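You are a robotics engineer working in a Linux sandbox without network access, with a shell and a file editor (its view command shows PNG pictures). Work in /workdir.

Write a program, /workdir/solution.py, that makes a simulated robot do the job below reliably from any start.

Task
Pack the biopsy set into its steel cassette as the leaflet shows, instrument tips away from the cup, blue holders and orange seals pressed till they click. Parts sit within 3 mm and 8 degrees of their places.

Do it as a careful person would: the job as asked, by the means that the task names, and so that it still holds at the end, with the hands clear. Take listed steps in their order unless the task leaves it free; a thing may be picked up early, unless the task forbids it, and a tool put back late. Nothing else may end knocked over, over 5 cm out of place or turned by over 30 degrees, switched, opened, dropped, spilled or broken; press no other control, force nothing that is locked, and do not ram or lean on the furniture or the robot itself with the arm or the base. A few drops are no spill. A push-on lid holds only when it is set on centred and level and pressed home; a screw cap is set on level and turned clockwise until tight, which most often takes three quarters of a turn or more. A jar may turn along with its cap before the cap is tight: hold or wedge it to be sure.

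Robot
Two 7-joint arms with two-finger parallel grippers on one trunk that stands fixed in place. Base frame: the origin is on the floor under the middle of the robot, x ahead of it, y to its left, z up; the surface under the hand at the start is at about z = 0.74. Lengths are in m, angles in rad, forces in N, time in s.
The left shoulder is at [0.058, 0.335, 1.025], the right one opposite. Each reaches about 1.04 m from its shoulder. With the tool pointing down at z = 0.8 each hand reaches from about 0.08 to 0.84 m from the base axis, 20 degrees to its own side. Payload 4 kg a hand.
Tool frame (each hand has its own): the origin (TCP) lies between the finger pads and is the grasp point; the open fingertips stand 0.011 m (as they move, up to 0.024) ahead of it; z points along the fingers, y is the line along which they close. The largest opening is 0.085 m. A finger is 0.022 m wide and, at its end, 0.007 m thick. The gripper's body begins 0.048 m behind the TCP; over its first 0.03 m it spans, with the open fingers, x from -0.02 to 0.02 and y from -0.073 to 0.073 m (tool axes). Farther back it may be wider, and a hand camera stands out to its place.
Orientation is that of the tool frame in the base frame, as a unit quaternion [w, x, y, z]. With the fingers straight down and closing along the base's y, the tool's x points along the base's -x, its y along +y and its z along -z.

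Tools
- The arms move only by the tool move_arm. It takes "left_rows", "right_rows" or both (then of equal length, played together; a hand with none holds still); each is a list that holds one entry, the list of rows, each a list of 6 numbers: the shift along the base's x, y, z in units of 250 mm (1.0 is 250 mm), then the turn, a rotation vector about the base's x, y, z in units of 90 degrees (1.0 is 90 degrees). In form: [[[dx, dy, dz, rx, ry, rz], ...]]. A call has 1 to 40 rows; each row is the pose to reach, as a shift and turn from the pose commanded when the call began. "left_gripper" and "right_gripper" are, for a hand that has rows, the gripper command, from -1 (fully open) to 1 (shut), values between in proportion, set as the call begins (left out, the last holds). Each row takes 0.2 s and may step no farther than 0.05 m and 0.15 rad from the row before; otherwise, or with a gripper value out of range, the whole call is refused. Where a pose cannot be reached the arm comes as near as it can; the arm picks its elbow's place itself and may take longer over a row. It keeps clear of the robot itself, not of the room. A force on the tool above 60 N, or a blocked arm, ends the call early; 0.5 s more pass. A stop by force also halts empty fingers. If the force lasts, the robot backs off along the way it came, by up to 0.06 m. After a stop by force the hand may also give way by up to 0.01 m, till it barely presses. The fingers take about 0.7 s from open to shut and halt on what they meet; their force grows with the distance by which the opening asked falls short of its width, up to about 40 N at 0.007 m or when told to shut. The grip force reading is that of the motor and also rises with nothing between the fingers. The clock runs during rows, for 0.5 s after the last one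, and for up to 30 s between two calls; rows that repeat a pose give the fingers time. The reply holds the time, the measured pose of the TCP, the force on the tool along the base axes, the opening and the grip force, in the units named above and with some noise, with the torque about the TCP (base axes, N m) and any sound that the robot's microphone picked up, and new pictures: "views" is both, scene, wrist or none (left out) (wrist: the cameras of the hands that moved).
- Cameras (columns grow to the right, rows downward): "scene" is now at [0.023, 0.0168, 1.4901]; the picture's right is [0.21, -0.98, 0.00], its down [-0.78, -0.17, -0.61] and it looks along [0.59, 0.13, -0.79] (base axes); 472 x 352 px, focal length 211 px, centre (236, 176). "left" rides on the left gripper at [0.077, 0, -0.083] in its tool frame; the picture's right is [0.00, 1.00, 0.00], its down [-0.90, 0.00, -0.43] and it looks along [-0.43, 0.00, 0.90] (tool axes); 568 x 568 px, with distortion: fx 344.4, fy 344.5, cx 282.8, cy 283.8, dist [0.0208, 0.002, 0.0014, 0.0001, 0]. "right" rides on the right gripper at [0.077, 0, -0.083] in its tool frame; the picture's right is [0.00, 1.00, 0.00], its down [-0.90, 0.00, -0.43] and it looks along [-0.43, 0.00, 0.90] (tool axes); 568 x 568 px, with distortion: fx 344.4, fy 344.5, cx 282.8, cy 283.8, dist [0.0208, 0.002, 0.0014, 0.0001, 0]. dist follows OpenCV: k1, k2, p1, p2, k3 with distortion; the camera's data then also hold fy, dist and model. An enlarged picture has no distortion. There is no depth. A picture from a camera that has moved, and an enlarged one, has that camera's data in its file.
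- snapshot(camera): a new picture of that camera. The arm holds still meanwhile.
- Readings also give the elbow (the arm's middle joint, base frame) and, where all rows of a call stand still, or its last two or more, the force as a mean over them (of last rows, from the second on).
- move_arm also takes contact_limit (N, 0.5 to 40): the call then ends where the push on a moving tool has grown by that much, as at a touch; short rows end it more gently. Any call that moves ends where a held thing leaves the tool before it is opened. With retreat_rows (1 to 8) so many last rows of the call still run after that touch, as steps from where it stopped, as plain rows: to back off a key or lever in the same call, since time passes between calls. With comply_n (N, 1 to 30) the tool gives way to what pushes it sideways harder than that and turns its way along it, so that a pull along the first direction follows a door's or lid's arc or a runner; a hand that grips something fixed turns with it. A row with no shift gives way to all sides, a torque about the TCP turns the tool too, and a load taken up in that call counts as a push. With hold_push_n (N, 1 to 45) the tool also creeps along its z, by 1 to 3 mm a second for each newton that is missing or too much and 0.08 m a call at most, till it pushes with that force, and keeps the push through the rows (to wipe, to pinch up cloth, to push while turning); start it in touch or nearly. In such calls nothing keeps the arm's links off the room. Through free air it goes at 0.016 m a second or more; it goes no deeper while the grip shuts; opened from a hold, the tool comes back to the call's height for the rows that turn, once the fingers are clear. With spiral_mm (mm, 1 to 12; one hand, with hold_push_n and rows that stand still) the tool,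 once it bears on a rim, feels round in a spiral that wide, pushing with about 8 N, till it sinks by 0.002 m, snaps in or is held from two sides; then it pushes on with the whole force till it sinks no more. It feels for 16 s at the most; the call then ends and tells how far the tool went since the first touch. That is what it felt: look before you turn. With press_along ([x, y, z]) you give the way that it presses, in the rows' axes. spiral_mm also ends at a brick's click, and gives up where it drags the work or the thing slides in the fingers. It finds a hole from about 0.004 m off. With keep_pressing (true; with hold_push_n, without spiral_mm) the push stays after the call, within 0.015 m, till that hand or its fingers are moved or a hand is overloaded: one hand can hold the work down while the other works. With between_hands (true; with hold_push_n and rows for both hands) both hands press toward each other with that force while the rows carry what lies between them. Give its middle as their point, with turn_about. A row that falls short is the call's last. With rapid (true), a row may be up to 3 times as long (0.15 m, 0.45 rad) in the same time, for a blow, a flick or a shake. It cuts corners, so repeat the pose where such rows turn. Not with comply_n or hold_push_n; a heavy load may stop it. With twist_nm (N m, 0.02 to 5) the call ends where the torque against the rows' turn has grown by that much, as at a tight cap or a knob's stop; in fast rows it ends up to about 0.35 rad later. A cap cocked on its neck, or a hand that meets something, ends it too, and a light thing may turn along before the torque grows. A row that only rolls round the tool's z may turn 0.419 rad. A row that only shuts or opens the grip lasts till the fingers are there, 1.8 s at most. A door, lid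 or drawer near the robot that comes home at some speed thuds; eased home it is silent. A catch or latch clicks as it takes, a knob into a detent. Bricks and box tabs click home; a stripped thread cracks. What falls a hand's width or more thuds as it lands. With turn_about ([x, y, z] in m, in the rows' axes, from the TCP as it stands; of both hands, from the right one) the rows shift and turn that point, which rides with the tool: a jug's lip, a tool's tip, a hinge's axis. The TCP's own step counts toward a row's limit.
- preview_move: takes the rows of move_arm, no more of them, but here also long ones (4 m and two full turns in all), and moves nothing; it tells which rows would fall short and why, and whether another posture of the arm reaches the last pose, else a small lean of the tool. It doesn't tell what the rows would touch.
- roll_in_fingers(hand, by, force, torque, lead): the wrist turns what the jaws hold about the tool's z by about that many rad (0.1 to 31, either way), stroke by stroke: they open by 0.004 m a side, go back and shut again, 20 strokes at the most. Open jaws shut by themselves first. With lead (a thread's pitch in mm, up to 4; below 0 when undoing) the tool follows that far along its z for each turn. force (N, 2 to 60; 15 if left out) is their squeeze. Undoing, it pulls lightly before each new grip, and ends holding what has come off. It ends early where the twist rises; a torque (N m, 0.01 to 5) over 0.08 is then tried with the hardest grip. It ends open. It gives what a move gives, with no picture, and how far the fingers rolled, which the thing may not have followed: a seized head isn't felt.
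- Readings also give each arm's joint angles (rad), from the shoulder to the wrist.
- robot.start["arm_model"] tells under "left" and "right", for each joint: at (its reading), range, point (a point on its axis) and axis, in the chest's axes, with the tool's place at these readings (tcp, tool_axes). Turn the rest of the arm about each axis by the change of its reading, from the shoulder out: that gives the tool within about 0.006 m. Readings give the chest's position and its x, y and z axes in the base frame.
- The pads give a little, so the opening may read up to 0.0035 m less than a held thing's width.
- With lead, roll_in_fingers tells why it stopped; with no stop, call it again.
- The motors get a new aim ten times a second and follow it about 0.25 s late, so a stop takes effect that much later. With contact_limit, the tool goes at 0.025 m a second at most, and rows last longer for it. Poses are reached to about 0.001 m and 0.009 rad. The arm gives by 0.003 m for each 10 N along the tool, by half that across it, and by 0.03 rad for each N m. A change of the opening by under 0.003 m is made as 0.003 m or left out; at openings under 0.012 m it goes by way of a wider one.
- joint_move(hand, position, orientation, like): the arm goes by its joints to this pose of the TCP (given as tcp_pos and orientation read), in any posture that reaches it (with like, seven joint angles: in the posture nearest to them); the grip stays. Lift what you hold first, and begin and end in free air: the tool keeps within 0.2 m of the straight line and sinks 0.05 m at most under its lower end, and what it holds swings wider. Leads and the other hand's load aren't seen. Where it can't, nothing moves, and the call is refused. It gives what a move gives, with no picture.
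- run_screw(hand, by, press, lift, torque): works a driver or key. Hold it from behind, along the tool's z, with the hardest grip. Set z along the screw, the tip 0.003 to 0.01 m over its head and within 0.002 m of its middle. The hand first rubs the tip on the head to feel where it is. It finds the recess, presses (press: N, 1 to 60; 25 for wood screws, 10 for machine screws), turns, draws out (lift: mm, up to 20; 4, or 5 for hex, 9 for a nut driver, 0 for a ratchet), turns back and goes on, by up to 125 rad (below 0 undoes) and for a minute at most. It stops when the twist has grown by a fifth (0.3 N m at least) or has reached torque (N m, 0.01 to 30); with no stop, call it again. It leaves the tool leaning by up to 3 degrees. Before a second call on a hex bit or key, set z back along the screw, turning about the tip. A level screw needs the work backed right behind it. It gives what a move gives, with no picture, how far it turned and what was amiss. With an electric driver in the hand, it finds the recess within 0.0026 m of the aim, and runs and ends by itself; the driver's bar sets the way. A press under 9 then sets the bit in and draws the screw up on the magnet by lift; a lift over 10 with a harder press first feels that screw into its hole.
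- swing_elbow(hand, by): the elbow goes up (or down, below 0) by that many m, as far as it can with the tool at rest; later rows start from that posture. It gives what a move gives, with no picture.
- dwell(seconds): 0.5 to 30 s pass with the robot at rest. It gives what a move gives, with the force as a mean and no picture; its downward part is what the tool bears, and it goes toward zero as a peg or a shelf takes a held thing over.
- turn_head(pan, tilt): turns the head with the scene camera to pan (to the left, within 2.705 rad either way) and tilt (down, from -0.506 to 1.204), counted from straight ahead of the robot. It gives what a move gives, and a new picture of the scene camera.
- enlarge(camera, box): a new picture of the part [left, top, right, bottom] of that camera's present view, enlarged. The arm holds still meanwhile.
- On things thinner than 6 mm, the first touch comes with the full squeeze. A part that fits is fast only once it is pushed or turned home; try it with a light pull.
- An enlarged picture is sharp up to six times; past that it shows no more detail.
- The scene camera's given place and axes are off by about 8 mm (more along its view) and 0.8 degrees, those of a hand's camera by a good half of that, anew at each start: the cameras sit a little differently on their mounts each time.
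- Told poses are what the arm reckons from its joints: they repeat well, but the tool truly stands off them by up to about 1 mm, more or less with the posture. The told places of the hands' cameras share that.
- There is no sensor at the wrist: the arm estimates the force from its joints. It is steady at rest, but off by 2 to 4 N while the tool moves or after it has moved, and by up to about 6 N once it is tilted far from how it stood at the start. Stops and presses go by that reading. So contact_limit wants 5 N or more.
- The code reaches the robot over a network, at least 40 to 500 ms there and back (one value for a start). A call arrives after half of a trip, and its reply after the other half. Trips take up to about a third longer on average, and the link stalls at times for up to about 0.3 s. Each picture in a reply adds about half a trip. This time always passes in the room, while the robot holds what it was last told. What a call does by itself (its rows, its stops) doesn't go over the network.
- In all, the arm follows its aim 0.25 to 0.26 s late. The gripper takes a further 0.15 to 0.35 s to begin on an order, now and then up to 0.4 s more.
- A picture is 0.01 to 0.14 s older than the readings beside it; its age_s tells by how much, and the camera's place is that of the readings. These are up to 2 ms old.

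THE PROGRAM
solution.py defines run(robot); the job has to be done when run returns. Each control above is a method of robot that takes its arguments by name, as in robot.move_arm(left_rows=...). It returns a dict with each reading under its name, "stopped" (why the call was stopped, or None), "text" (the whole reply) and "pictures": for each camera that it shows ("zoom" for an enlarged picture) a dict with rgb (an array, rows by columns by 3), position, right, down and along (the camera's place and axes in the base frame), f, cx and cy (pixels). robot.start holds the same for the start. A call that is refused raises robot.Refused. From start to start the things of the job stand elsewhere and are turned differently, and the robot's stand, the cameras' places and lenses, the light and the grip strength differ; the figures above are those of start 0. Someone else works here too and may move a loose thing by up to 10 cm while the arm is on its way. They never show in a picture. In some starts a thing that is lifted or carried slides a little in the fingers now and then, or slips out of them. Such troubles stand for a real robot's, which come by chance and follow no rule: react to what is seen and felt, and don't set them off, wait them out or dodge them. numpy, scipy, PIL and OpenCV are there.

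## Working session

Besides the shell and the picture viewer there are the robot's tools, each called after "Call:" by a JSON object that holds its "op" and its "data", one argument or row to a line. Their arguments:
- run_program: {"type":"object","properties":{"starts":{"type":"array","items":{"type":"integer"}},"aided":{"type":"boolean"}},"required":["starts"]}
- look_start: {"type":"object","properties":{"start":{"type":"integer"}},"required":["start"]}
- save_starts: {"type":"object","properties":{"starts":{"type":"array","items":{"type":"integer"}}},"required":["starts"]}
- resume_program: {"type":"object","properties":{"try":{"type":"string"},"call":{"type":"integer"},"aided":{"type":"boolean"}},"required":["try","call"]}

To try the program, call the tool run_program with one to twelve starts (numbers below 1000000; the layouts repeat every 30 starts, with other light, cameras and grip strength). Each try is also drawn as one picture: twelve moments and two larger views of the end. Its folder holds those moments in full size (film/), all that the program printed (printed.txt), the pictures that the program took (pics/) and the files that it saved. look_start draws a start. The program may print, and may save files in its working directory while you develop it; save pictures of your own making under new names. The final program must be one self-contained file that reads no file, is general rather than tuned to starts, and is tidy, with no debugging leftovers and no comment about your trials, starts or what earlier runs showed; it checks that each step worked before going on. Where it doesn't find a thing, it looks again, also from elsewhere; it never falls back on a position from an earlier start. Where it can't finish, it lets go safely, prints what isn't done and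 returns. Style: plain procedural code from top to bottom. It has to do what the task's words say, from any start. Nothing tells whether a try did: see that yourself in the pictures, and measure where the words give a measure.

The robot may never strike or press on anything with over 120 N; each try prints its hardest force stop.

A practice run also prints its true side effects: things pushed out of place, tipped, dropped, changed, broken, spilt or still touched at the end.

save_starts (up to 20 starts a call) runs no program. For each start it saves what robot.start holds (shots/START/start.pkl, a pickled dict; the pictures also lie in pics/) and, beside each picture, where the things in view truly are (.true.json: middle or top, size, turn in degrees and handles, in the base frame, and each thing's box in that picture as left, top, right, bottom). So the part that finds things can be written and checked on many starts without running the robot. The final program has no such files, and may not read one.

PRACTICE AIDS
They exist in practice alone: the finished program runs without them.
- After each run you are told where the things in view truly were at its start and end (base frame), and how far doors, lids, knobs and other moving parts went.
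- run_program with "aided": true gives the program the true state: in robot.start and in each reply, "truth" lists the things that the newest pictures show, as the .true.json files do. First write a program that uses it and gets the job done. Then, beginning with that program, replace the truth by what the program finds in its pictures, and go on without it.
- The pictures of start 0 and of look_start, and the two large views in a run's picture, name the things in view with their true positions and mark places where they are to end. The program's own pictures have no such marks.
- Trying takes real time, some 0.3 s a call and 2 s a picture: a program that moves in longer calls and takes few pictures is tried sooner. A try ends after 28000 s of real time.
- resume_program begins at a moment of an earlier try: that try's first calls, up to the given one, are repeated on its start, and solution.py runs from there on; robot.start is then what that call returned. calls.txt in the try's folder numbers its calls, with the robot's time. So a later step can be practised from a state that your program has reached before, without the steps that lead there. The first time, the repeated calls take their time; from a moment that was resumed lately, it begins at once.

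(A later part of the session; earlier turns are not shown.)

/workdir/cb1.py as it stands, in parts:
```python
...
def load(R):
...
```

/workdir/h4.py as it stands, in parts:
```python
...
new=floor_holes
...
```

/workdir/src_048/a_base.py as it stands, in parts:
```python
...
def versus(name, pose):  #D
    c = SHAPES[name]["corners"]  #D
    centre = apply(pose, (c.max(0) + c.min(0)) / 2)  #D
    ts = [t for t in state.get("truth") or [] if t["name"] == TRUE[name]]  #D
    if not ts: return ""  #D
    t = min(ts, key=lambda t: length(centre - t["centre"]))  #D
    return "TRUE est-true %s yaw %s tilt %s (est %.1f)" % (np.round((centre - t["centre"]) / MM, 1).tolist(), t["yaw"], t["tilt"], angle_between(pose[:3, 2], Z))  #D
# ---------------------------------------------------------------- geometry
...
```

```bash
cd /workdir && grep -v 'stock\|  cassette' runs/049_start29/log.txt | sed 's/  */ /g; s/, /,/g; s/TRUE est-true/T/' | awk '/STEP bar/{n++} n==2 && /STEP purple/{exit} n==2' | cut -c1-330 | head -70; grep leaflet runs/049_start29/log.txt; sed -n 192,265p runs/048_start29/calls.txt | tr '\n' ';'; ls runs/048_start29/pics/*.png | tail -32 | xargs -n1 basename | tr '\n' ' '
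```

```text
 367.6 64 STEP bar
 373.0 64 r [360.6,-520.3,1029.8] [1.5,4.9,-31.6] err [0.6,-0.3,-0.2] F [0.3,2.1,-0.6] w 0.0 30.0 stops so far: 1
 376.4 64 l [661.9,356.2,862.7] [0.7,-17.8,2.2] err [0.4,-0.6,0.1] F [0.8,0.9,-1.8] w 0.0851 0.1 stops so far: 1
 377.6 64 photo 44 left
 379.5 65 l [616.4,224.8,863.7] [-1.4,-18.0,-11.1] err [-0.0,-0.2,1.1] F [-0.9,1.1,0.2] w 0.0851 0.1 stops so far: 1
 380.8 65 photo 45 left
 380.8 67 examine bar 0.90/0 0.90/1 [709.3,278.1,745.3] [27.0,-112.1,-112.3] T [1.1,0.3,-0.7] yaw -63.0 tilt 90 (est 89.9)
 380.8 67 settled [709.3,278.2,746.5] [27.0,-112.2,-112.2] T [1.1,0.4,0.5] yaw -63.0 tilt 90 (est 90.0)
 380.8 70 plan bar 5.33 39 | take left g71 1.9 [744,309,765,0,0,-153] | meeting left g71 0.0 [455,-1,902,-30,0,0] | take right g6 0.4 [503,-30,897,-11,88,-152] | seat right g6 0.1 [713,-56,787,0,-8,0]
 380.8 70 opens 8
 391.2 70 l [738.5,304.9,812.1] [1.4,-0.6,-147.9] err [-0.1,-0.4,-0.2] F [0.0,0.7,-1.4] w 0.0311 0.1 stops so far: 1
 392.1 70 l [744.5,308.4,810.0] [0.3,-0.5,-152.9] err [0.3,-0.5,-0.1] F [1.5,0.0,-0.6] w 0.0311 0.1 stops so far: 1
 393.4 70 photo 46 left
 393.4 70 last look bar 0.85 0.97 [-1.0,-0.0,-0.2] [-0.0,-0.0,-0.1] T [0.1,0.4,0.3] yaw -63.0 tilt 90 (est 90.0)
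 394.6 70 l [743.5,308.8,787.0] [0.3,-0.5,-152.8] err [0.3,-0.1,0.2] F [1.5,-1.4,-1.5] w 0.0311 0.1 stops so far: 1
 395.8 70 l [743.5,309.1,786.8] [-0.0,-0.3,-153.1] err [0.6,0.2,0.0] F [0.9,0.6,-1.9] w 0.0311 0.1 stops so far: 1
 396.9 70 l [743.5,309.0,786.9] [-0.0,-0.3,-153.1] err [0.8,0.2,0.1] F [0.7,0.4,-2.0] w 0.0311 0.1 stops so far: 1
 398.0 70 l [743.5,308.9,787.0] [0.2,0.2,-153.2] err [1.0,0.2,0.2] F [1.2,1.0,-1.4] w 0.0311 0.0 stops so far: 1
 400.4 70 l [742.7,308.6,765.0] [0.2,0.2,-153.1] err [0.2,-0.1,0.4] F [0.8,2.2,-3.7] w 0.0311 0.1 stops so far: 1
 401.7 70 l [742.7,308.4,765.1] [0.2,0.3,-153.2] err [0.2,-0.3,0.5] F [1.0,1.8,-3.4] w 0.022 41.7 stops so far: 1
 403.1 70 l [743.0,308.2,794.9] [0.2,0.2,-153.2] err [0.5,-0.5,0.3] F [1.2,-1.3,-3.9] w 0.022 41.7 stops so far: 1
 409.0 70 l [479.3,24.8,893.8] [-28.2,-0.9,-16.5] err [0.8,0.7,0.4] F [-1.0,0.4,-3.4] w 0.022 41.9 stops so far: 1
 410.6 70 l [456.1,-0.5,902.3] [-29.8,0.1,-0.1] err [0.6,0.1,0.3] F [1.8,1.1,-1.8] w 0.022 41.7 stops so far: 1
 411.8 70 photo 47 left
 411.8 70 in hand bar 0.74 [0.2,-0.5,0.8] [0.0,0.0,0.1] T [0.8,0.1,-0.9] yaw 90.0 tilt 60 (est 60.2)
 417.1 70 r [504.6,-91.4,924.7] [-6.2,83.8,-148.2] err [0.1,0.0,-1.0] F [0.9,-1.3,-0.7] w 0.02 0.1 stops so far: 1
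 418.1 70 r [511.5,-72.8,920.7] [-10.7,87.9,-152.1] err [0.7,0.0,-0.5] F [-1.1,-0.8,-1.5] w 0.02 0.1 stops so far: 1
 419.3 70 photo 48 right
 419.3 70 last look bar 0.82 0.70 [-0.9,0.4,0.9] [-0.1,-0.1,0.1] T [-0.1,0.5,0.0] yaw 90.0 tilt 60 (est 60.1)
 420.6 70 r [506.1,-48.0,907.4] [-10.7,87.9,-152.1] err [-0.1,0.3,-0.9] F [0.3,-0.3,-0.6] w 0.02 0.1 stops so far: 1
 421.7 70 r [506.3,-47.9,908.7] [-10.7,87.9,-152.1] err [0.1,0.7,-0.2] F [0.5,-0.1,-1.4] w 0.02 0.0 stops so far: 1
 422.9 70 r [506.2,-47.9,908.6] [-9.8,88.3,-151.5] err [0.1,0.9,-0.0] F [0.4,-0.2,-1.5] w 0.02 0.0 stops so far: 1
 424.0 70 r [506.1,-49.2,908.6] [-10.0,87.6,-152.1] err [-0.0,-0.1,0.1] F [0.4,0.5,-0.9] w 0.02 0.0 stops so far: 1
 426.3 70 r [503.2,-29.9,897.0] [-10.0,87.6,-152.1] err [0.2,-0.5,-0.2] F [0.2,0.2,-0.1] w 0.02 0.0 stops so far: 1
 427.7 70 r [503.4,-28.9,896.5] [-10.6,87.8,-152.0] err [0.4,0.5,-0.7] F [-0.6,1.3,0.4] w 0.0115 41.6 stops so far: 1
 428.8 70 l [456.1,-0.7,902.0] [-29.7,0.0,-0.1] err [0.6,-0.1,0.0] F [0.2,-0.6,-1.2] w 0.0272 0.1 stops so far: 1
 430.6 70 l [456.2,21.3,941.5] [-29.2,-0.1,-0.1] err [-0.0,-0.4,0.4] F [-0.6,0.2,-6.1] w 0.0272 0.1 stops so far: 1
 434.9 70 l [360.7,520.5,1030.0] [-1.9,5.1,31.8] err [0.7,0.5,0.0] F [0.8,0.0,-3.7] w 0.0272 0.1 stops so far: 1
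 439.9 70 r [662.4,-48.3,862.9] [5.4,10.4,-37.4] err [0.1,1.5,-0.5] F [-0.5,-0.4,-0.2] w 0.0112 41.9 stops so far: 1
 442.7 70 r [713.3,-56.1,803.1] [0.2,-7.8,0.1] err [0.3,0.2,-0.3] F [-0.4,0.0,-0.6] w 0.0115 41.8 stops so far: 1
 443.9 70 photo 49 right
 443.9 70 in hand bar 0.84 [0.8,0.3,-1.3] [-0.0,-0.3,0.0] T [0.4,-0.5,0.3] yaw -90.0 tilt 0 (est 0.4)
 445.3 70 photo 50 right
 446.6 70 r [712.3,-56.1,792.3] [-0.0,-8.3,0.1] err [-0.1,-0.1,-0.4] F [-1.2,-0.2,0.2] w 0.0121 41.3 stops so far: 1
 448.1 70 r [712.6,-55.6,786.4] [0.1,-8.4,-0.0] err [0.2,0.4,4.7] F [-4.1,-1.6,8.1] w 0.0121 42.0 stops so far: 1
 448.1 70 hop 0 [0.2,0.4,0.7] [0.1,-0.2,0.0]
 448.1 70 HOPS 0
 449.2 70 r [712.5,-55.6,786.3] [0.2,-8.6,0.1] err [1.7,1.0,8.6] F [-4.1,-1.6,12.0] w 0.0121 41.7 stops so far: 1
 450.4 70 r [712.4,-55.7,786.1] [0.3,-8.9,0.1] err [3.0,1.5,12.4] F [-2.5,-1.3,15.8] w 0.0121 41.9 stops so far: 1
 451.5 70 r [712.4,-55.7,786.1] [0.5,-8.9,0.1] err [4.2,2.1,16.4] F [-1.8,-0.9,20.0] w 0.0121 41.8 stops so far: 1
 452.7 70 r [712.3,-56.1,785.1] [0.5,-9.1,0.1] err [5.4,2.2,19.4] F [-2.0,-1.0,22.6] w 0.0121 41.5 heard: snap stops so far: 1
 452.7 70 INSERTED bar -0.6 clicks 1
 454.0 70 r [712.3,-56.1,785.1] [0.5,-8.9,0.1] err [0.0,0.0,-0.5] F [-0.5,0.3,0.9] w 0.0121 41.6 stops so far: 1
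 455.5 70 r [712.3,-56.1,785.1] [0.5,-8.9,0.1] err [0.0,0.0,-0.5] F [-0.4,0.1,0.6] w 0.016 0.1 stops so far: 1
 457.2 70 r [712.4,-55.6,829.6] [0.5,-8.9,0.1] err [0.1,0.5,-0.5] F [0.4,0.5,-0.8] w 0.016 0.0 stops so far: 1
 125.6    13 leaflet [201.8, 13.4, 0.1] [-0.0, 0.0, -0.4]
192 350.3 s move_arm;193 354.6 s move_arm;194 355.9 s dwell;195 355.9 s enlarge;196 357.8 s move_arm;197 359.0 s dwell;198 359.1 s enlarge;199 366.3 s move_arm;200 367.5 s dwell;201 367.6 s enlarge;202 369.6 s move_arm;203 370.8 s dwell;204 370.9 s enlarge;205 378.7 s move_arm;206 379.9 s dwell;207 380.0 s enlarge;208 381.8 s move_arm;209 383.1 s dwell;210 383.1 s enlarge;211 391.2 s move_arm;212 392.4 s dwell;213 392.5 s enlarge;214 394.4 s move_arm;215 395.7 s dwell;216 395.7 s enlarge;217 403.1 s move_arm;218 404.4 s dwell;219 404.4 s enlarge;220 406.4 s move_arm;221 407.7 s dwell;222 407.7 s enlarge;223 415.0 s move_arm;224 416.3 s dwell;225 416.3 s enlarge;226 418.3 s move_arm;227 419.5 s dwell;228 419.6 s enlarge;229 426.6 s move_arm;230 427.8 s dwell;231 427.9 s enlarge;232 429.7 s move_arm;233 431.0 s dwell;234 431.0 s enlarge;235 438.8 s move_arm;236 440.0 s dwell;237 440.1 s enlarge;238 442.1 s move_arm;239 443.3 s dwell;240 443.3 s enlarge;241 450.7 s move_arm;242 452.0 s dwell;243 452.0 s enlarge;244 453.9 s move_arm;245 455.1 s dwell;246 455.1 s enlarge;247 462.9 s move_arm;248 464.2 s dwell;249 464.2 s enlarge;250 466.2 s move_arm;251 467.5 s dwell;252 467.5 s enlarge;253 474.7 s move_arm;254 476.0 s dwell;255 476.0 s enlarge;256 478.6 s move_arm;257 479.8 s dwell;258 479.9 s enlarge;259 487.9 s move_arm;260 489.1 s dwell;261 489.2 s enlarge;262 491.0 s move_arm;263 492.3 s dwell;264 492.3 s enlarge;265 501.5 s move_arm;155_zoom.png 160_zoom.png 171_zoom.png 175_zoom.png 187_zoom.png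 189_zoom.png 206_zoom.png 209_zoom.png 225_zoom.png 229_zoom.png 232_zoom.png 235_zoom.png 239_zoom.png 242_zoom.png 245_zoom.png 248_zoom.png 252_zoom.png 255_zoom.png 258_zoom.png 261_zoom.png 265_zoom.png 268_zoom.png 271_zoom.png 274_zoom.png 278_zoom.png 281_zoom.png 284_zoom.png 287_zoom.png 291_zoom.png 294_zoom.png 297_zoom.png 300_zoom.png 
```

```bash
cd /workdir && cat src/b_shapes.py src/d_cam.py | head -330
```

```text
# ---------------------------------------------------------------- shapes: unions of convex solids

def solid(corners):
    """A convex solid: corners, face planes and points along the edges (place, direction, two normals)."""
    corners = np.array(corners, float) * MM
    hull = ConvexHull(corners)
    spacing = np.clip(np.ptp(corners, axis=0).max() / 45, 1.2 * MM, 6 * MM)
    edges = []
    for facet, neighbours in enumerate(hull.neighbors):
        for k, neighbour in enumerate(neighbours):
            n1, n2 = hull.equations[[facet, neighbour], :3]
            if neighbour > facet and n1 @ n2 < 0.9999:
                a, b = corners[np.delete(hull.simplices[facet], k)]
                count = round(length(b - a) / spacing)
                edges += [(a + (b - a) * (i + 0.5) / count, unit(b - a), n1, n2) for i in range(count)]
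    return {"corners": corners, "planes": np.unique(hull.equations.round(6), axis=0), "edges": np.array(edges)}


def box(x, y, z):
    return solid(list(itertools.product(x, y, z)))


def slab(x, y, half_x, half_y, z):
    return box((x - half_x, x + half_x), (y - half_y, y + half_y), z)


def drum(*rings, x=0, y=0):
    """A solid of revolution through rings of (radius, height)."""
    sides = 16 if rings[0][0] < 6 else 32
    angles = np.arange(sides) * 2 * np.pi / sides
    return solid([(x + r * np.cos(a), y + r * np.sin(a), z) for r, z in rings for a in angles])


def disc(radius, z, x=0, y=0):
    """A circle on a surface: a seam or the rim of a hole."""
    return drum((radius, z - 0.04), (radius, z + 0.04), x=x, y=y)


def shape(*solids, colour=None):
    """Joins solids, the first of which bears the colour, and drops the edges along their joints."""
    kept = []
    for piece in solids:
        edges = piece["edges"]
        for neighbour in solids:
            for normal in (2, 3):
                probe = np.c_[edges[:, 0] + 0.2 * MM * edges[:, normal], np.ones(len(edges))]
                buried = (probe @ neighbour["planes"].T).max(axis=1) < 0.01 * MM
                edges = edges[~buried | (np.ptp(piece["corners"][:, 2]) < 0.1 * MM)]
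        kept.append(edges)
    corners = np.vstack([piece["corners"] for piece in solids])
    return {"solids": solids, "edges": np.vstack(kept), "corners": corners, "colour": colour,
            "middle": solids[0]["corners"].mean(axis=0), "size": np.ptp(corners, axis=0).max()}


def tooth(left, right):
    profile = (left, 14), (right, 14), (right, 20), (right - 3, 23), (left + 3, 23), (left, 20)
    return solid([(x, y, z) for x, z in profile for y in (-6, 6)])


def bush(colour):
    return shape(drum((6.5, 16), (6.5, 29)), drum((5, 0), (5, 16)), disc(1.6, 29), colour=colour)


def instrument(colour, *tip):
    return shape(drum((5, -32.3), (6.8, -30.2), (6.8, 30.2), (5, 32.3)), drum((3, -54), (3, 54)), *tip, colour=colour)


BLUE = (50, 100, 148)
SHAPES = {
    "block": shape(slab(0, 0, 36, 12, (0, 15)), *[disc(5.4, 15, x) for x in (-25, 0, 25)], colour=BLUE),
    "bar": shape(slab(0, 0, 62, 6, (0, 14)),
                 *[tooth(max(x - 11.3, -62), min(x + 11.3, 62)) for x in range(-60, 61, 30)], colour=BLUE),
    "red probe": instrument((150, 35, 35), drum((1.2, 54), (1.2, 64.5)), drum((2.4, 64.5), (2.4, 69))),
    "yellow obturator": instrument((190, 150, 30), drum((3, 54), (3, 61), (1.2, 69))),
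    "green tamper": instrument((35, 115, 55), drum((2, 54), (2, 65)), drum((4.9, 65), (4.9, 69))),
    "purple gauge": instrument((105, 70, 140), drum((4.5, 55), (4.5, 59.2)), drum((1, 59.2), (1, 69))),
    "white bush": bush((210, 206, 200)),
    "black bush": bush((36, 36, 36)),
    "pink bush": bush((158, 104, 120)),
    "vial": shape(drum((7.7, 21.5), (7.7, 32)), drum((7, 0), (6.7, 21.5)), colour=(95, 67, 48)),
    "cup": shape(drum((17.8, 0), (17.4, 28)), disc(15.15, 28), disc(17.8, 3.7), colour=(130, 130, 130)),
    "seal": shape(drum((9, 0), (9, 15.5), (7.5, 17)), disc(3.7, 0), colour=(160, 85, 36)),
    "lid": shape(slab(0, 0, 29.4, 6.2, (3, 21)), slab(0, 0, 118.3, 73, (0, 3)), slab(0, 0, 114, 69, (2.96, 3.04)),
                 *[disc(r, 3, x) for r in (4.2, 8.65) for x in (-130, 130)], colour=(50, 103, 105)),
    "floor": shape(slab(0, 0, 73, 118, (-4, 0)), slab(0, 78, 65.5, 9.2, (0, 4)), slab(0, -6, 65.5, 9.2, (0, 4)),
                   slab(-24, -86, 39.5, 15.4, (0, 4)), drum((21.3, 0), (21.3, 5.3), x=42, y=-74),
                   drum((10, 0), (10, 9.3), x=-20, y=-50)),
    "walls": shape(*[piece for s in (-1, 1) for piece in (
        slab(71.5 * s, 0, 1.5, 118, (0, 35.5)), slab(0, 116.5 * s, 70, 1.5, (0, 35.5)),
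        slab(0, 130 * s, 14, 12, (27, 33)), drum((3.3, 33), (3.3, 46), (2.1, 49.3), y=130 * s))]),
    "board": shape(slab(0, 0, 170, 290, (0, 8)), slab(25, -225, 11, 51, (8, 18)), slab(-47, -226, 13, 13, (8, 18)),
                   slab(-116.5, 221, 6, 65, (8, 31)), slab(-32, 221, 6, 65, (8, 31)),
                   *[piece for s in (-1, 1) for piece in (
                       slab(-83, 68 * s, 48, 4, (8, 16)), slab(80, 122 * s, 25, 3, (8, 16)),
                       slab(3, 88 * s, 3, 14, (8, 16)), slab(157, 88 * s, 3, 14, (8, 16)))]),
    "leaflet": shape(box((0, 297), (-210, 210), (-1, 0)), box((13, 83), (-155.5, -45.5), (-0.04, 0.04)),
                     *[slab(54, 101 * s, 46, 100, (-0.04, 0.04)) for s in (-1, 1)]),
    "table": shape(slab(0, 0, 900, 1200, (-50, 0)), slab(680, 0, 300, 1200, (0, 150))),
    "finger": shape(box((-11, 11), (0, 7.5), (-38, 0)),
                    solid([(x, y, z) for x in (-11, 11) for y, z in ((7, -2), (13.5, -7), (14.5, -40), (7, -40))]),
                    solid([(x * w, y, z) for x in (-1, 1) for w, y, z in (
                        (14, 7, -38), (14, 16, -38), (14, 33, -46), (20, 48, -100), (20, 7, -100))])),
    "palm": shape(slab(0, 0, 20, 42, (-92, -48)), drum((43, -380), (43, -92)), slab(-43, 0, 13, 22, (-125, -78)),
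                  slab(81, 0, 19, 24, (-118, -79)), slab(60, 0, 22, 48, (-182, -120))),
}
INSTRUMENTS = ("purple gauge", "green tamper", "yellow obturator", "red probe")
BUSHES = ("white bush", "black bush", "pink bush")
GREY = ("cup", "white bush")
KIND = {"block": "block", "bar": "bar", **dict.fromkeys(INSTRUMENTS, "instrument"), **dict.fromkeys(BUSHES, "bush"),
        "vial": "vial", "cup": "cup", "lid": "lid", "seal": "seal"}

# The ways a kind of part can rest, the right way up first, and the turn after which each looks the same.
UPRIGHT, LYING, ON_SIDE, INVERTED = np.eye(4), turn(Y, 90), turn(X, 90), turn(X, 180)
RESTS = {"block": [(UPRIGHT, 180), (ON_SIDE, 360), (INVERTED, 180)],
         "bar": [(UPRIGHT, 180), (ON_SIDE, 360), (INVERTED, 180)],
         "instrument": [(LYING, 360)],
         "bush": [(UPRIGHT, 1), (turn(Y, 86), 360), (INVERTED, 1)],
         "vial": [(UPRIGHT, 1), (turn(Y, 87), 360), (INVERTED, 1)],
         "cup": [(UPRIGHT, 1), (LYING, 360), (INVERTED, 1)],
         "seal": [(UPRIGHT, 1), (LYING, 360), (INVERTED, 1)],
         "lid": [(UPRIGHT, 180)]}


def seat(x, y, z, orientation=UPRIGHT):
    return shift(x * MM, y * MM, z * MM) @ orientation


# The leaflet's steps: each part and its place in the cassette.
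TIP_LEFT = turn(Z, 90) @ LYING
STEPS = [("block", seat(-24, -86, 0)), ("bar", seat(0, 78, 0)), ("bar", seat(0, -6, 0)),
         *[(name, seat(x, 36, 17, TIP_LEFT)) for name, x in zip(INSTRUMENTS, (45, 15, -15, -45))],
         *[(name, seat(x, -86, 4)) for name, x in zip(BUSHES, (-49, -24, 1))],
         ("vial", seat(-20, -50, 0)), ("cup", seat(42, -74, 0)), ("lid", seat(0, 0, 35.5, turn(Z, 90))),
         ("seal", seat(0, 130, 38.5)), ("seal", seat(0, -130, 38.5))]
CLICKING = ("block", "bar", "seal")
PUSH_FITS = CLICKING + BUSHES

# Heights over the seated place (mm): where a part meets its seat, where the hand aims while it feels
# for the seat, and under which the part has found it.
ENTRY = {"block": (4, -4, 2.6), "bar": (4, -4, 2.6), "instrument": (9, -1, 4.5), "bush": (11, -1, 9.6),
         "vial": (9.3, -1, 4.6), "cup": (5.3, -2.7, 2.6), "lid": (14, -1, 7), "seal": (11, 3, 6.2)}


# ---------------------------------------------------------------- the hand cameras

TABLE_HEIGHT, FLOOR_HEIGHT = 0.74, 0.012
HOLE_PITCH, HOLE_ROWS, ROWS_UNDER_RIBS = 11 * MM, np.array([5, 9]), (0, 8)

# The tool's lean, roll and sideways tilt (degrees), the cassette's distance and how far aside it is in the picture.
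CALIBRATION_VIEWS = ((25, 0, 0, 0.33, 0), (22, 80, 0, 0.27, 0), (12, 130, 0, 0.3, 0), (32, 0, 22, 0.25, 0),
                     (20, 0, 0, 0.28, -0.4), (20, 0, 0, 0.28, 0.4), (32, 0, -22, 0.27, 0), (18, -85, 0, 0.26, 0))


def told_camera(picture):
    axes = np.array([picture["right"], picture["down"], picture["along"]]).T
    return shift(*picture["position"]) @ spin(Rotation.from_matrix(axes).as_rotvec())


def project(view, points):
    local = apply(inverse(view["camera"]), points)
    return view["centre"] + view["f"] * local[..., :2] / np.maximum(local[..., 2:], 1e-3)


def cast(view, pixels, height):
    """Where the rays through these pixels meet a level plane."""
    pixels = np.atleast_2d(pixels)
    rays = np.c_[(pixels - view["centre"]) / view["f"], np.ones(len(pixels))] @ view["camera"][:3, :3].T
    eye = view["camera"][:3, 3]
    return eye + rays * (height - eye[2]) / np.minimum(rays[:, 2:], -0.05)


def rectify(view, image, plane, half, pixel):
    """The picture as it falls on the x-y plane of a pose; that origin is the middle pixel."""
    count = np.round(np.multiply(half, [1, 1]) / pixel).astype(int)
    cells = np.array([[pixel, 0, -count[0] * pixel], [0, pixel, -count[1] * pixel], [0, 0, 0], [0, 0, 1]])
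    lens = np.array([[view["f"], 0, view["centre"][0]], [0, view["f"], view["centre"][1]], [0, 0, 1]])
    excess = pixel / pixel_size(view, plane[:3, 3])
    if excess > 1.3:
        image = cv2.GaussianBlur(image, (0, 0), 0.4 * excess)
    return cv2.warpPerspective(image, lens @ (inverse(view["camera"]) @ plane)[:3] @ cells, tuple(2 * count + 1),
                               flags=cv2.INTER_LINEAR | cv2.WARP_INVERSE_MAP, borderMode=cv2.BORDER_REPLICATE)


def pixel_size(view, point):
    return length(point - view["camera"][:3, 3]) / view["f"]


def photo(hand, point, half):
    """Lets the arm come to rest and takes an enlarged picture that reaches `half` to each side of a point."""
    state["reply"] = state["robot"].dwell(seconds=0.7)
    lens = state["lens"][hand]
    size = len(lens["rgb"])
    whole = {"camera": tool_pose(hand) @ state["mount"][hand] @ state["skew"][hand],
             "f": lens["f"], "centre": np.array([lens["cx"], lens["cy"]])}
    reach = np.clip(half * lens["f"] / apply(inverse(whole["camera"]), point)[2], size / 12, size / 2 - 4)
    middle = np.clip(project(whole, point), reach + 1, size - reach - 1)
    box = np.round([*middle - reach, *middle + reach]).astype(int).tolist()
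    reply = state["robot"].enlarge(camera=hand, box=box)
    state["truth"] = reply.get("truth")  #D
    picture = reply["pictures"]["zoom"]
    told = told_camera(picture)
    view = {"rgb": picture["rgb"] * state["balance"][hand], "told": told, "camera": told @ state["skew"][hand],
            "f": picture["f"], "centre": np.array([picture["cx"], picture["cy"]]),
            "tool": tool_pose(hand), "width": opening(hand)}
    state["shots"] = state.get("shots", 0) + 1  #D
    view["n"] = state["shots"]  #D
    pickle.dump({**view, "hand": hand, "rgb": picture["rgb"], "balance": state["balance"][hand], "time": state["reply"]["time"], "state": {k: state[k] for k in state if k not in ("robot", "reply", "lens")}}, open("v%03d.pkl" % view["n"], "wb"))  #D
    note("    photo", view["n"], hand)  #D
    return view


def camera_at(hand, orientation, eye):
    """The tool pose that brings the hand's camera to a point."""
    return placed_at(orientation, eye - apply(orientation, state["mount"][hand][:3, 3]))


def photo_from(hand, eye, spot, half):
    """Pictures a spot with the camera about at a point, as squarely as reach and room allow."""
    park(other(hand))
    options = []
    for lean, back in itertools.product(range(-17, 54, 5), (-0.12, -0.08, -0.04, 0, 0.04, 0.08, 0.14)):
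        tool = camera_at(hand, outward(hand, eye, lean), eye - back * X)
        askance = angle_between(apply(inverse(tool @ state["mount"][hand]), spot), np.array([0, -0.2, 1]))
        cost = strain(hand, tool) + abs(lean - 18) / 30 + (askance / 22) ** 4 + 25 * abs(back)
        options.append((cost, len(options), tool))
    for cost, _, tool in sorted(options):
        if cost < np.inf and gaps(apply(tool, gripper_points(0.085)), obstacles(surroundings())).min() > 12 * MM:
            travel(hand, tool, width=0.085)
            return photo(hand, spot, half)
    raise Trouble("out of sight")


def floor_holes(view, floor, half, contrast=0.25):
    """Small round dark spots of like size in the plane of the cassette's floor, as points of that plane."""
    pixel = 0.35 * MM
    grey = cv2.GaussianBlur(rectify(view, view["rgb"].mean(axis=2), floor, half, pixel), (0, 0), 0.8)
    ground = cv2.morphologyEx(grey, cv2.MORPH_CLOSE, cv2.getStructuringElement(cv2.MORPH_ELLIPSE, (15, 15)))
    dark = 1 - grey / (ground + 1)
    _, _, stats, centres = cv2.connectedComponentsWithStats((dark > contrast).astype(np.uint8))
    wide, high, area = stats[:, 2:].T
    good = (area > 12) & (area < 130) & (np.abs(wide - high) <= 2) & (area > 0.62 * wide * high)
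    good &= area > 0.5 * np.percentile([0, *area[good]], 75)
    return np.c_[(centres[good] - np.array(grey.shape[::-1]) // 2) * pixel, np.zeros(good.sum())]


def grid_points(spots):
    """The spots that have two neighbours at the pitch of the grid and none nearer."""
    if len(spots) < 12:
        return spots[:0]
    distances = cKDTree(spots).query(spots, 3)[0][:, 1:]
    return spots[(np.abs(distances / HOLE_PITCH - 1) < 0.11).all(axis=1)]


def match_holes(view, floor):
    """Pairs the holes in a picture with the grid: their places on the floor and their pixels."""
    spots = grid_points(floor_holes(view, floor, (0.085, 0.125)))
    if len(spots) < 12:
        return None
    cells = spots[:, :2] / HOLE_PITCH
    seed = cells[np.argmin(length(cells - np.median(cells, axis=0)))]
    lattice = cells - seed + np.round(seed)
    for reach in (2.5, 4, 6, 9, 25):
        fits = (length(cells - seed) < reach) & (length(lattice - np.round(lattice)) < 0.25)
        if fits.sum() >= 12:
            warp = cv2.findHomography(cells[fits], np.round(lattice[fits]))[0]
            lattice = lattice if warp is None else cv2.perspectiveTransform(cells[None], warp)[0]
    index, fits = np.round(lattice), length(lattice - np.round(lattice)) < 0.1
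    best, best_score = None, 10
    for slip in itertools.product(range(-2, 3), repeat=2):
        holes = np.c_[(index - slip) * HOLE_PITCH, np.zeros(len(index))]
        kept = fits & (np.abs(index - slip) <= HOLE_ROWS).all(axis=1) & ~np.isin((index - slip)[:, 1], ROWS_UNDER_RIBS)
        kept &= ~hidden(apply(floor, holes), view["camera"][:3, 3], [("walls", floor)])
        score = kept.sum() - 2 * length(seed - np.round(seed) + slip)
        if score > best_score:
            best, best_score = (holes[kept], project(view, apply(floor, spots[kept]))), score
    return best


def find_cassette(hand):
    """Looks for the perforated floor from several places, till a picture shows all of it. Returns its rough pose."""
    for x, y in ((0.65, 0.02), (0.65, 0.25), (0.65, -0.15), (0.47, 0.05)):
        floor = shift(x, y, TABLE_HEIGHT + FLOOR_HEIGHT)
        for half in (0.24, 0.18):
            view = photo_from(hand, floor[:3, 3] + [-0.05, 0, 0.368], floor[:3, 3], half)
            spots = max((grid_points(floor_holes(view, floor, 0.26, contrast)) for contrast in (0.15, 0.25)), key=len)
            pairs = cKDTree(spots).query_pairs(1.15 * HOLE_PITCH, output_type="ndarray")
            if len(pairs) < 20:
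                break
            links = (spots[pairs[:, 1]] - spots[pairs[:, 0]]) @ [1, 1j, 0]
            square = spin(Z * np.angle((links ** 4).sum()) / 4)
            spots = spots[length(spots - np.median(spots, axis=0)) < 0.14]
            bounds = np.percentile(apply(inverse(square), spots), [2, 98], axis=0)
            floor = floor @ square @ shift(*bounds.mean(axis=0))
            note("floor", len(spots), np.round(np.ptp(bounds, axis=0)[:2] / np.median(abs(links)), 1).tolist(), brief(floor))  #D
            if (np.ptp(bounds, axis=0)[:2] / np.median(abs(links)) > 2 * HOLE_ROWS - 1.5).all():
                return floor
    raise Trouble("the cassette is not to be seen")


def calibrate(hand):
    """Finds how the camera sits on its hand, and the cassette's pose, from views of the floor's holes."""
    floor, sights, guess = state["cassette"], [], np.zeros(10)
    spread = np.array([5 * MM] * 3 + [0.01] * 3 + [0.02, 0.02, 5 * MM, 0.1])

    def floor_for(x):
        return floor @ shift(*x[6:9]) @ spin(Z * x[9])

    def misfit(x):
        errors = [(project({**view, "camera": view["told"] @ nudge(x)}, apply(floor_for(x), holes)) - pixels).ravel()
                  * pixel_size(view, floor[:3, 3]) / MM / np.sqrt(len(holes)) for view, holes, pixels in sights]
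        return np.concatenate(errors + [0.1 * x / spread])

    for lean, roll, sideways, distance, aside in CALIBRATION_VIEWS:
        for extra in (0, 6, 12, 18):
            orientation = outward(hand, floor[:3, 3], lean + extra, roll, sideways)
            sight = apply(orientation @ placed_at(state["mount"][hand], 0), unit(np.array([aside, -0.12, 1])))
            tool = camera_at(hand, orientation, floor[:3, 3] - distance * sight)
            if strain(hand, tool) < 2.5:
                break
        else:
            continue
        travel(hand, tool)
        view = photo(hand, floor[:3, 3], 0.125)
        match = match_holes(view, floor_for(guess))
        if match is not None:
            sights.append((view, *match))
            guess = least_squares(misfit, guess, loss="soft_l1", f_scale=0.02, x_scale=spread).x
            state["skew"][hand] = nudge(guess)
            note("calib", len(match[0]), np.round(guess / MM, 1).tolist(), "rms", np.round(np.sqrt((misfit(guess)[:-10] ** 2).sum() / len(sights)), 3))  #D
    if len(sights) < 4:
```

```bash
cd /workdir && grep -v 'stock\|  cassette' runs/049_start29/log.txt | sed 's/  */ /g; s/, /,/g; s/TRUE est-true/T/; s/stops so far: 1//' | awk '/STEP bar/{n++} n==2{exit} n==1' | cut -c1-300 | head -90; cat runs/048_start29/pics/206_zoom.json | head -c 600; cat mont.py | head -30
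```

```text
 203.4 50 STEP bar
 208.0 50 r [359.1,-519.3,1029.8] [1.5,4.6,-31.7] err [-0.9,0.7,-0.2] F [1.7,1.1,-1.0] w 0.0275 0.0
 212.3 50 l [796.8,314.5,942.5] [-0.1,-17.8,-1.6] err [0.6,0.1,0.8] F [-0.1,0.3,-1.0] w 0.0851 0.1
 213.6 50 photo 31 left
 215.6 50 l [695.3,218.7,938.4] [-2.0,-23.0,-10.3] err [0.0,-0.2,0.5] F [-0.4,1.4,-3.1] w 0.0851 0.0
 216.8 50 photo 32 left
 216.8 52 examine bar 0.86/0 0.86/1 [830.9,257.0,745.7] [70.5,67.5,67.0] T [0.4,0.5,-0.3] yaw 177.0 tilt 90 (est 90.2)
 216.8 52 settled [830.7,257.1,746.5] [70.6,67.3,67.3] T [0.2,0.5,0.5] yaw 177.0 tilt 90 (est 90.0)
 216.8 55 plan bar 8.29 7 | take left g38 5.0 [840,302,770,-10,-9,87] | meeting left g38 0.2 [539,22,902,-29,-8,29] | take right g7 0.1 [510,-30,898,62,1,19] | seat right g7 0.0 [710,27,788,0,-16,0]
 216.8 55 opens 8
 225.9 55 l [830.9,301.8,813.7] [-9.5,-9.2,86.9] err [-0.2,-0.3,-0.4] F [1.2,0.4,-2.4] w 0.0317 0.1
 227.2 55 photo 33 left
 227.2 55 last look bar 0.86 0.99 [0.2,0.7,-0.2] [0.1,-0.0,0.1] T [0.5,1.2,0.3] yaw 177.0 tilt 90 (est 90.0)
 228.4 55 l [836.2,302.9,791.6] [-9.5,-9.2,86.9] err [0.2,0.4,0.1] F [0.3,-1.1,-1.0] w 0.0317 0.0
 229.5 55 l [836.2,302.9,791.7] [-9.5,-9.2,86.9] err [0.3,0.6,0.3] F [0.2,-1.0,-1.3] w 0.0317 0.0
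 230.7 55 l [836.1,302.0,792.0] [-9.4,-9.3,87.5] err [0.4,-0.1,0.8] F [-0.1,-0.9,-2.4] w 0.0317 0.0
 231.8 55 l [835.9,302.0,791.1] [-9.5,-9.2,86.9] err [0.2,-0.4,0.2] F [-0.3,-0.3,-1.1] w 0.0317 0.0
 234.2 55 l [840.4,302.0,769.9] [-9.5,-9.2,86.9] err [0.2,-0.2,0.2] F [-1.0,0.3,-0.3] w 0.0317 0.1
 235.5 55 l [840.3,302.2,769.8] [-9.5,-9.2,86.9] err [0.1,-0.0,0.1] F [-1.2,0.5,0.1] w 0.0223 42.0
 236.9 55 l [840.1,302.2,800.4] [-9.5,-9.2,86.9] err [-0.1,-0.0,0.7] F [0.3,0.3,-2.6] w 0.0223 41.8
 240.7 55 l [538.7,21.7,902.4] [-29.5,-7.7,29.3] err [-0.3,-0.0,0.6] F [0.1,-0.2,-4.2] w 0.0223 41.9
 241.9 55 photo 34 left
 241.9 55 in hand bar 0.23 [-0.1,-0.1,0.4] [0.1,0.1,0.1] T [-0.0,2.6,4.8] yaw 119.0 tilt 72 (est 59.9)
 241.9 55 TROUBLE bar it has slid in the fingers
 241.9 56 plan bar 1.83 6 | place left g38 1.8 [710,345,765,0,0,0]
 246.2 56 l [709.4,345.7,805.6] [0.2,-0.1,0.2] err [0.1,0.5,0.4] F [0.5,0.9,-2.8] w 0.0223 41.9
 247.4 56 l [709.7,345.5,796.1] [0.1,-0.1,0.2] err [0.4,0.3,0.9] F [0.5,0.6,-1.5] w 0.0223 41.4
 248.5 56 l [709.7,344.6,794.5] [0.1,-0.1,-0.3] err [0.7,-0.4,-0.1] F [0.9,-1.4,-3.3] w 0.0223 41.1
 249.7 56 l [708.8,345.8,795.5] [-0.5,-0.0,0.2] err [0.0,0.5,0.5] F [0.6,-1.1,-1.8] w 0.0223 41.9
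 250.8 56 l [709.4,344.7,795.2] [0.1,-0.2,-0.3] err [0.3,-0.3,0.4] F [1.0,0.3,-2.4] w 0.0223 42.4
 253.4 56 l [709.4,344.8,772.5] [0.1,-0.2,-0.3] err [0.3,-0.2,9.7] F [0.0,2.3,-0.6] w 0.0223 42.0 stopped in row 10 (left hand): the force on the tool changed by as much as was asked; the commanded pose now lies on the row's line,as far along as the tool got
 254.5 56 l [709.5,344.8,772.5] [0.1,-0.2,-0.3] err [0.1,0.0,-0.3] F [0.1,2.3,-1.0] w 0.0223 41.8
 255.7 56 l [709.5,345.0,772.8] [0.2,0.1,-0.2] err [0.1,0.2,0.0] F [-0.7,2.5,-0.5] w 0.0272 0.1
 257.4 56 l [709.5,345.1,817.7] [0.2,0.5,0.1] err [0.0,0.1,-0.1] F [1.3,-0.1,-0.4] w 0.0272 0.0
 259.8 56 l [545.0,397.6,870.5] [0.9,-18.0,7.0] err [0.4,0.3,0.2] F [0.2,0.3,-4.0] w 0.0851 0.0
 261.0 56 photo 35 left
 263.0 56 l [640.8,300.0,874.9] [-0.1,-13.3,-3.7] err [-0.3,-0.1,0.0] F [-0.9,-1.9,-0.6] w 0.0851 0.0
 264.3 56 photo 36 left
 264.3 60 examine bar 0.39/0 0.81/1 [664.9,356.9,745.6] [90.0,-0.6,-0.8] T [0.7,0.4,-0.4] yaw 89.0 tilt 90 (est 90.0)
 264.3 60 settled [664.9,356.8,746.5] [90.0,-0.7,-0.7] T [0.7,0.3,0.5] yaw 89.0 tilt 90 (est 90.0)
 264.3 63 plan bar 4.37 13 | take left g71 0.9 [620,346,765,0,0,-1] | meeting left g71 0.0 [461,22,902,-29,8,-29] | take right g7 0.4 [490,-30,898,-2,-84,139] | seat right g7 0.0 [710,27,788,0,-16,0]
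 264.3 63 opens 8
 273.2 63 l [619.9,345.9,810.5] [-0.2,0.0,-1.1] err [0.2,-0.1,0.4] F [2.6,2.3,-1.3] w 0.0308 0.0
 274.4 63 photo 37 left
 274.4 63 last look bar 0.84 0.92 [0.1,-0.1,-0.2] [0.0,-0.1,-0.0] T [0.8,0.3,0.3] yaw 89.0 tilt 90 (est 90.0)
 275.7 63 l [619.2,346.3,786.8] [-0.2,0.0,-1.0] err [-0.6,0.3,0.0] F [-0.2,0.3,-1.3] w 0.0308 0.0
 276.8 63 l [620.2,345.7,787.2] [0.3,-0.1,-1.0] err [0.0,-0.1,0.4] F [0.2,0.2,-1.0] w 0.0308 0.1
 278.0 63 l [620.2,345.7,787.2] [0.3,-0.1,-1.1] err [0.3,-0.3,0.7] F [0.1,0.3,-1.1] w 0.0308 0.0
 279.1 63 l [619.3,346.0,786.0] [-0.2,0.0,-0.5] err [-0.4,-0.1,-0.3] F [0.8,-0.5,-1.1] w 0.0308 0.0
 281.5 63 l [619.6,346.2,764.9] [-0.2,0.0,-0.6] err [-0.1,0.1,-0.2] F [1.0,0.3,-0.7] w 0.0308 0.0
 282.8 63 l [619.6,346.2,765.0] [-0.2,0.0,-0.6] err [-0.1,0.1,-0.1] F [1.2,0.2,-0.9] w 0.022 41.7
 284.1 63 l [619.6,345.8,795.1] [-0.2,0.1,-0.5] err [-0.1,-0.3,0.0] F [-0.5,0.7,-2.9] w 0.022 42.0
 287.5 63 l [459.6,21.9,902.3] [-29.2,8.0,-29.3] err [-0.9,-0.2,0.4] F [0.0,-0.7,-2.0] w 0.022 42.1
 288.8 63 photo 38 left
 288.8 63 in hand bar 0.75 [0.1,-0.9,1.3] [-0.0,-0.3,0.1] T [0.3,-0.4,-1.0] yaw 60.0 tilt 60 (est 60.1)
 294.1 63 r [463.8,-138.2,935.6] [18.0,82.4,-149.0] err [0.0,0.7,-0.5] F [0.5,-1.4,-0.9] w 0.0196 0.1
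 295.7 63 r [481.6,-71.6,919.4] [-1.6,-83.5,138.7] err [-0.2,1.0,-0.3] F [0.5,-0.7,-2.9] w 0.0196 0.0
 296.9 63 photo 39 right
 296.9 63 last look bar 0.77 0.75 [-0.2,0.9,1.5] [-0.2,-0.0,0.3] T [0.2,0.5,0.5] yaw 60.0 tilt 60 (est 59.9)
 298.2 63 r [486.1,-47.2,907.7] [-1.5,-83.6,139.2] err [-0.6,0.3,-0.2] F [0.5,0.0,-1.7] w 0.0196 0.1
 299.3 63 r [487.3,-47.1,907.6] [-1.3,-83.6,139.2] err [0.2,0.6,-0.5] F [0.0,0.3,-1.9] w 0.0196 0.0
 300.4 63 r [487.1,-48.1,907.8] [-1.8,-83.5,138.7] err [0.3,-0.1,-0.5] F [0.1,0.6,-2.3] w 0.0196 0.1
 301.6 63 r [486.4,-47.1,907.6] [-1.5,-83.6,139.2] err [-0.2,0.5,-0.8] F [-0.1,0.4,-2.4] w 0.0196 0.0
 303.9 63 r [490.4,-29.0,897.4] [-1.3,-83.6,139.2] err [0.0,0.1,-0.7] F [-0.7,-0.7,-0.3] w 0.0196 0.0
 305.1 63 r [490.4,-29.1,897.4] [-1.3,-83.6,139.2] err [0.0,0.0,-0.7] F [-0.7,-1.0,-0.6] w 0.0115 42.4
 306.7 63 l [460.8,22.2,902.0] [-29.1,8.0,-29.2] err [0.3,0.1,0.1] F [-0.3,1.6,-1.3] w 0.0272 0.1
 308.5 63 l [471.7,41.7,941.1] [-29.2,8.0,-29.2] err [-0.4,0.2,0.0] F [1.8,-0.8,-0.9] w 0.0272 0.1
 312.8 63 l [359.9,520.1,1030.3] [-1.2,5.0,31.7] err [-0.1,0.1,0.3] F [1.1,1.5,-0.8] w 0.0272 0.2
 319.8 63 r [630.3,7.5,878.2] [13.7,20.4,-60.9] err [-0.4,0.5,-1.0] F [-0.5,0.6,0.0] w 0.0115 41.6
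 324.8 63 r [709.4,27.9,804.1] [-0.1,-16.6,0.1] err [-0.2,0.6,-0.1] F [0.4,-0.2,-1.8] w 0.0115 42.5
 326.0 63 photo 40 right
 326.0 63 in hand bar 0.87 [0.5,0.4,0.2] [0.1,0.2,0.2] T [1.3,-0.6,-0.0] yaw -90.0 tilt 0 (est 0.3)
 327.4 64 photo 41 right
 328.6 64 r [709.5,27.9,795.1] [-0.1,-16.3,0.1] err [0.3,-0.0,-0.1] F [-0.5,-1.2,1.0] w 0.0121 41.7
 330.2 64 r [709.2,28.4,788.5] [-0.1,-16.4,0.1] err [-0.0,0.5,4.3] F [-3.1,-2.3,6.8] w 0.0121 42.3
 330.2 64 hop 0 [-0.0,0.5,0.3] [0.0,-0.4,-0.1]
 330.2 64 HOPS 0
 331.3 64 r [709.1,28.3,788.4] [-0.0,-16.8,0.1] err [1.3,1.1,8.2] F [-3.9,-2.9,11.0] w 0.0121 42.0
 332.5 64 r [708.9,28.2,788.4] [0.1,-17.1,0.1] err [2.5,1.9,12.2] F [-1.6,-2.3,13.4] w 0.0121 42.0
 333.6 64 r [708.9,28.1,788.3] [0.3,-17.2,0.1] err [3.6,2.5,16.1] F [-2.7,-2.4,17.6] w 0.0121 41.5
 334.8 64 r [708.9,28.1,788.2] [0.5,-17.2,0.1] err [4.9,3.2,20.0] F [-2.9,-2.3,21.4] w 0.0121 41.6
 335.9 64 r [708.9,28.0,788.2] [0.6,-17.2,0.1] err [6.1,3.7,24.0] F [-2.5,-2.5,25.4] w 0.0121 41.1
 335.9 64 INSERTED bar 0.0 clicks 0
 337.4 64 r [708.7,28.0,788.5] [0.6,-17.4,0.1] err [-0.2,0.0,-0.2] F [-0.5,-1.5,1.5] w 0.0121 41.5
 338.6 64 r [708.7,28.0,788.4] [0.6,-17.4,0.1] err [-0.2,0.0,-0.3] F [-0.3,-1.3,0.8] w 0.016 0.0
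 340.3 64 r [709.2,28.1,833.5] [0.6,-17.5,-0.0] err [0.5,-0.0,0.1] F [-0.3,0.2,-2.4] w 0.016 0.0
 341.9 64 r [705.8,-52.5,876.6] [3.6,-17.7,23.4] err [-0.9,0.2,-0.1] F [0.0,0.7,-1.2] w 0.0848 0.0
 343.2 64 photo 42 right
 345.2 64 r [604.3,44.9,876.5] [5.4,-17.5,34.5] err [-0.6,0.1,-0.2] F [-0.1,-0.3,-0.4] w 0.0851 0.1
 346.4 64 photo 43 right
{"position": [0.751, -0.0357, 0.98], "right": [0.3999, -0.9165, 0.0008], "down": [-0.9093, -0.3966, 0.1257], "along": [-0.1149, -0.051, -0.9921], "f": 863.8, "cx": 550.7, "cy": 377.2, "age_s": 0.038}import sys,cv2,numpy as np
out=sys.argv[1]; cols=int(sys.argv[2]); sz=int(sys.argv[3])
ims=[]
for f in sys.argv[4:]:
    a=cv2.imread(f); s=sz/max(a.shape[:2]); a=cv2.resize(a,None,fx=s,fy=s,interpolation=cv2.INTER_AREA if s<1 else cv2.INTER_CUBIC)
    b=np.zeros((sz,sz,3),np.uint8); b[:a.shape[0],:a.shape[1]]=a[:sz,:sz]
    cv2.putText(b,f.split('/')[-1][:-4],(3,14),0,0.45,(0,255,255),1); ims.append(b)
while len(ims)%cols: ims.append(np.zeros((sz,sz,3),np.uint8))
cv2.imwrite(out,np.vstack([np.hstack(ims[i:i+cols]) for i in range(0,len(ims),cols)]))
```

```bash
cd /workdir && python3 - <<'E'
from PIL import Image, ImageDraw
import json
ns=[152,155,160,171,175,187,189,206,209,225,229,232]
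W=320
im=Image.new('RGB',(4*W,3*W))
for i,n in enumerate(ns):
    p=Image.open('runs/048_start29/pics/%03d_zoom.png'%n).convert('RGB').resize((W,W))
    ImageDraw.Draw(p).text((3,3),str(n),fill=(255,255,0))
    j=json.load(open('runs/048_start29/pics/%03d_zoom.json'%n)); print(n,{k:v for k,v in j.items() if k in('position','along','time','camera','pos')})
    im.paste(p,(i%4*W,i//4*W))
im.save('m.png')
E
```

```text
152 {'position': [0.7092, 0.3578, 0.967], 'along': [-0.1265, -0.0096, -0.9919]}
155 {'position': [0.664, 0.2147, 0.9672], 'along': [-0.1253, 0.0267, -0.9918]}
160 {'position': [0.6749, 0.274, 0.8948], 'along': [0.3809, 0.1982, -0.9031]}
171 {'position': [0.5483, 0.0195, 0.9758], 'along': [-0.5932, -0.1789, -0.7849]}
175 {'position': [0.3933, -0.1216, 0.973], 'along': [0.5725, 0.6551, -0.493]}
187 {'position': [0.7614, 0.0258, 0.9044], 'along': [-0.1604, 0.0009, -0.9871]}
189 {'position': [0.7614, 0.0258, 0.9044], 'along': [-0.1605, 0.0009, -0.987]}
206 {'position': [0.751, -0.0357, 0.98], 'along': [-0.1149, -0.051, -0.9921]}
209 {'position': [0.6453, 0.0706, 0.9792], 'along': [-0.1036, -0.0768, -0.9916]}
225 {'position': [0.8433, 0.3123, 1.0461], 'along': [-0.1305, 0.0013, -0.9914]}
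229 {'position': [0.733, 0.2099, 1.0462], 'along': [-0.0446, 0.0148, -0.9989]}
232 {'position': [0.8421, 0.1991, 1.046], 'along': [-0.1308, 0.0249, -0.9911]}
```

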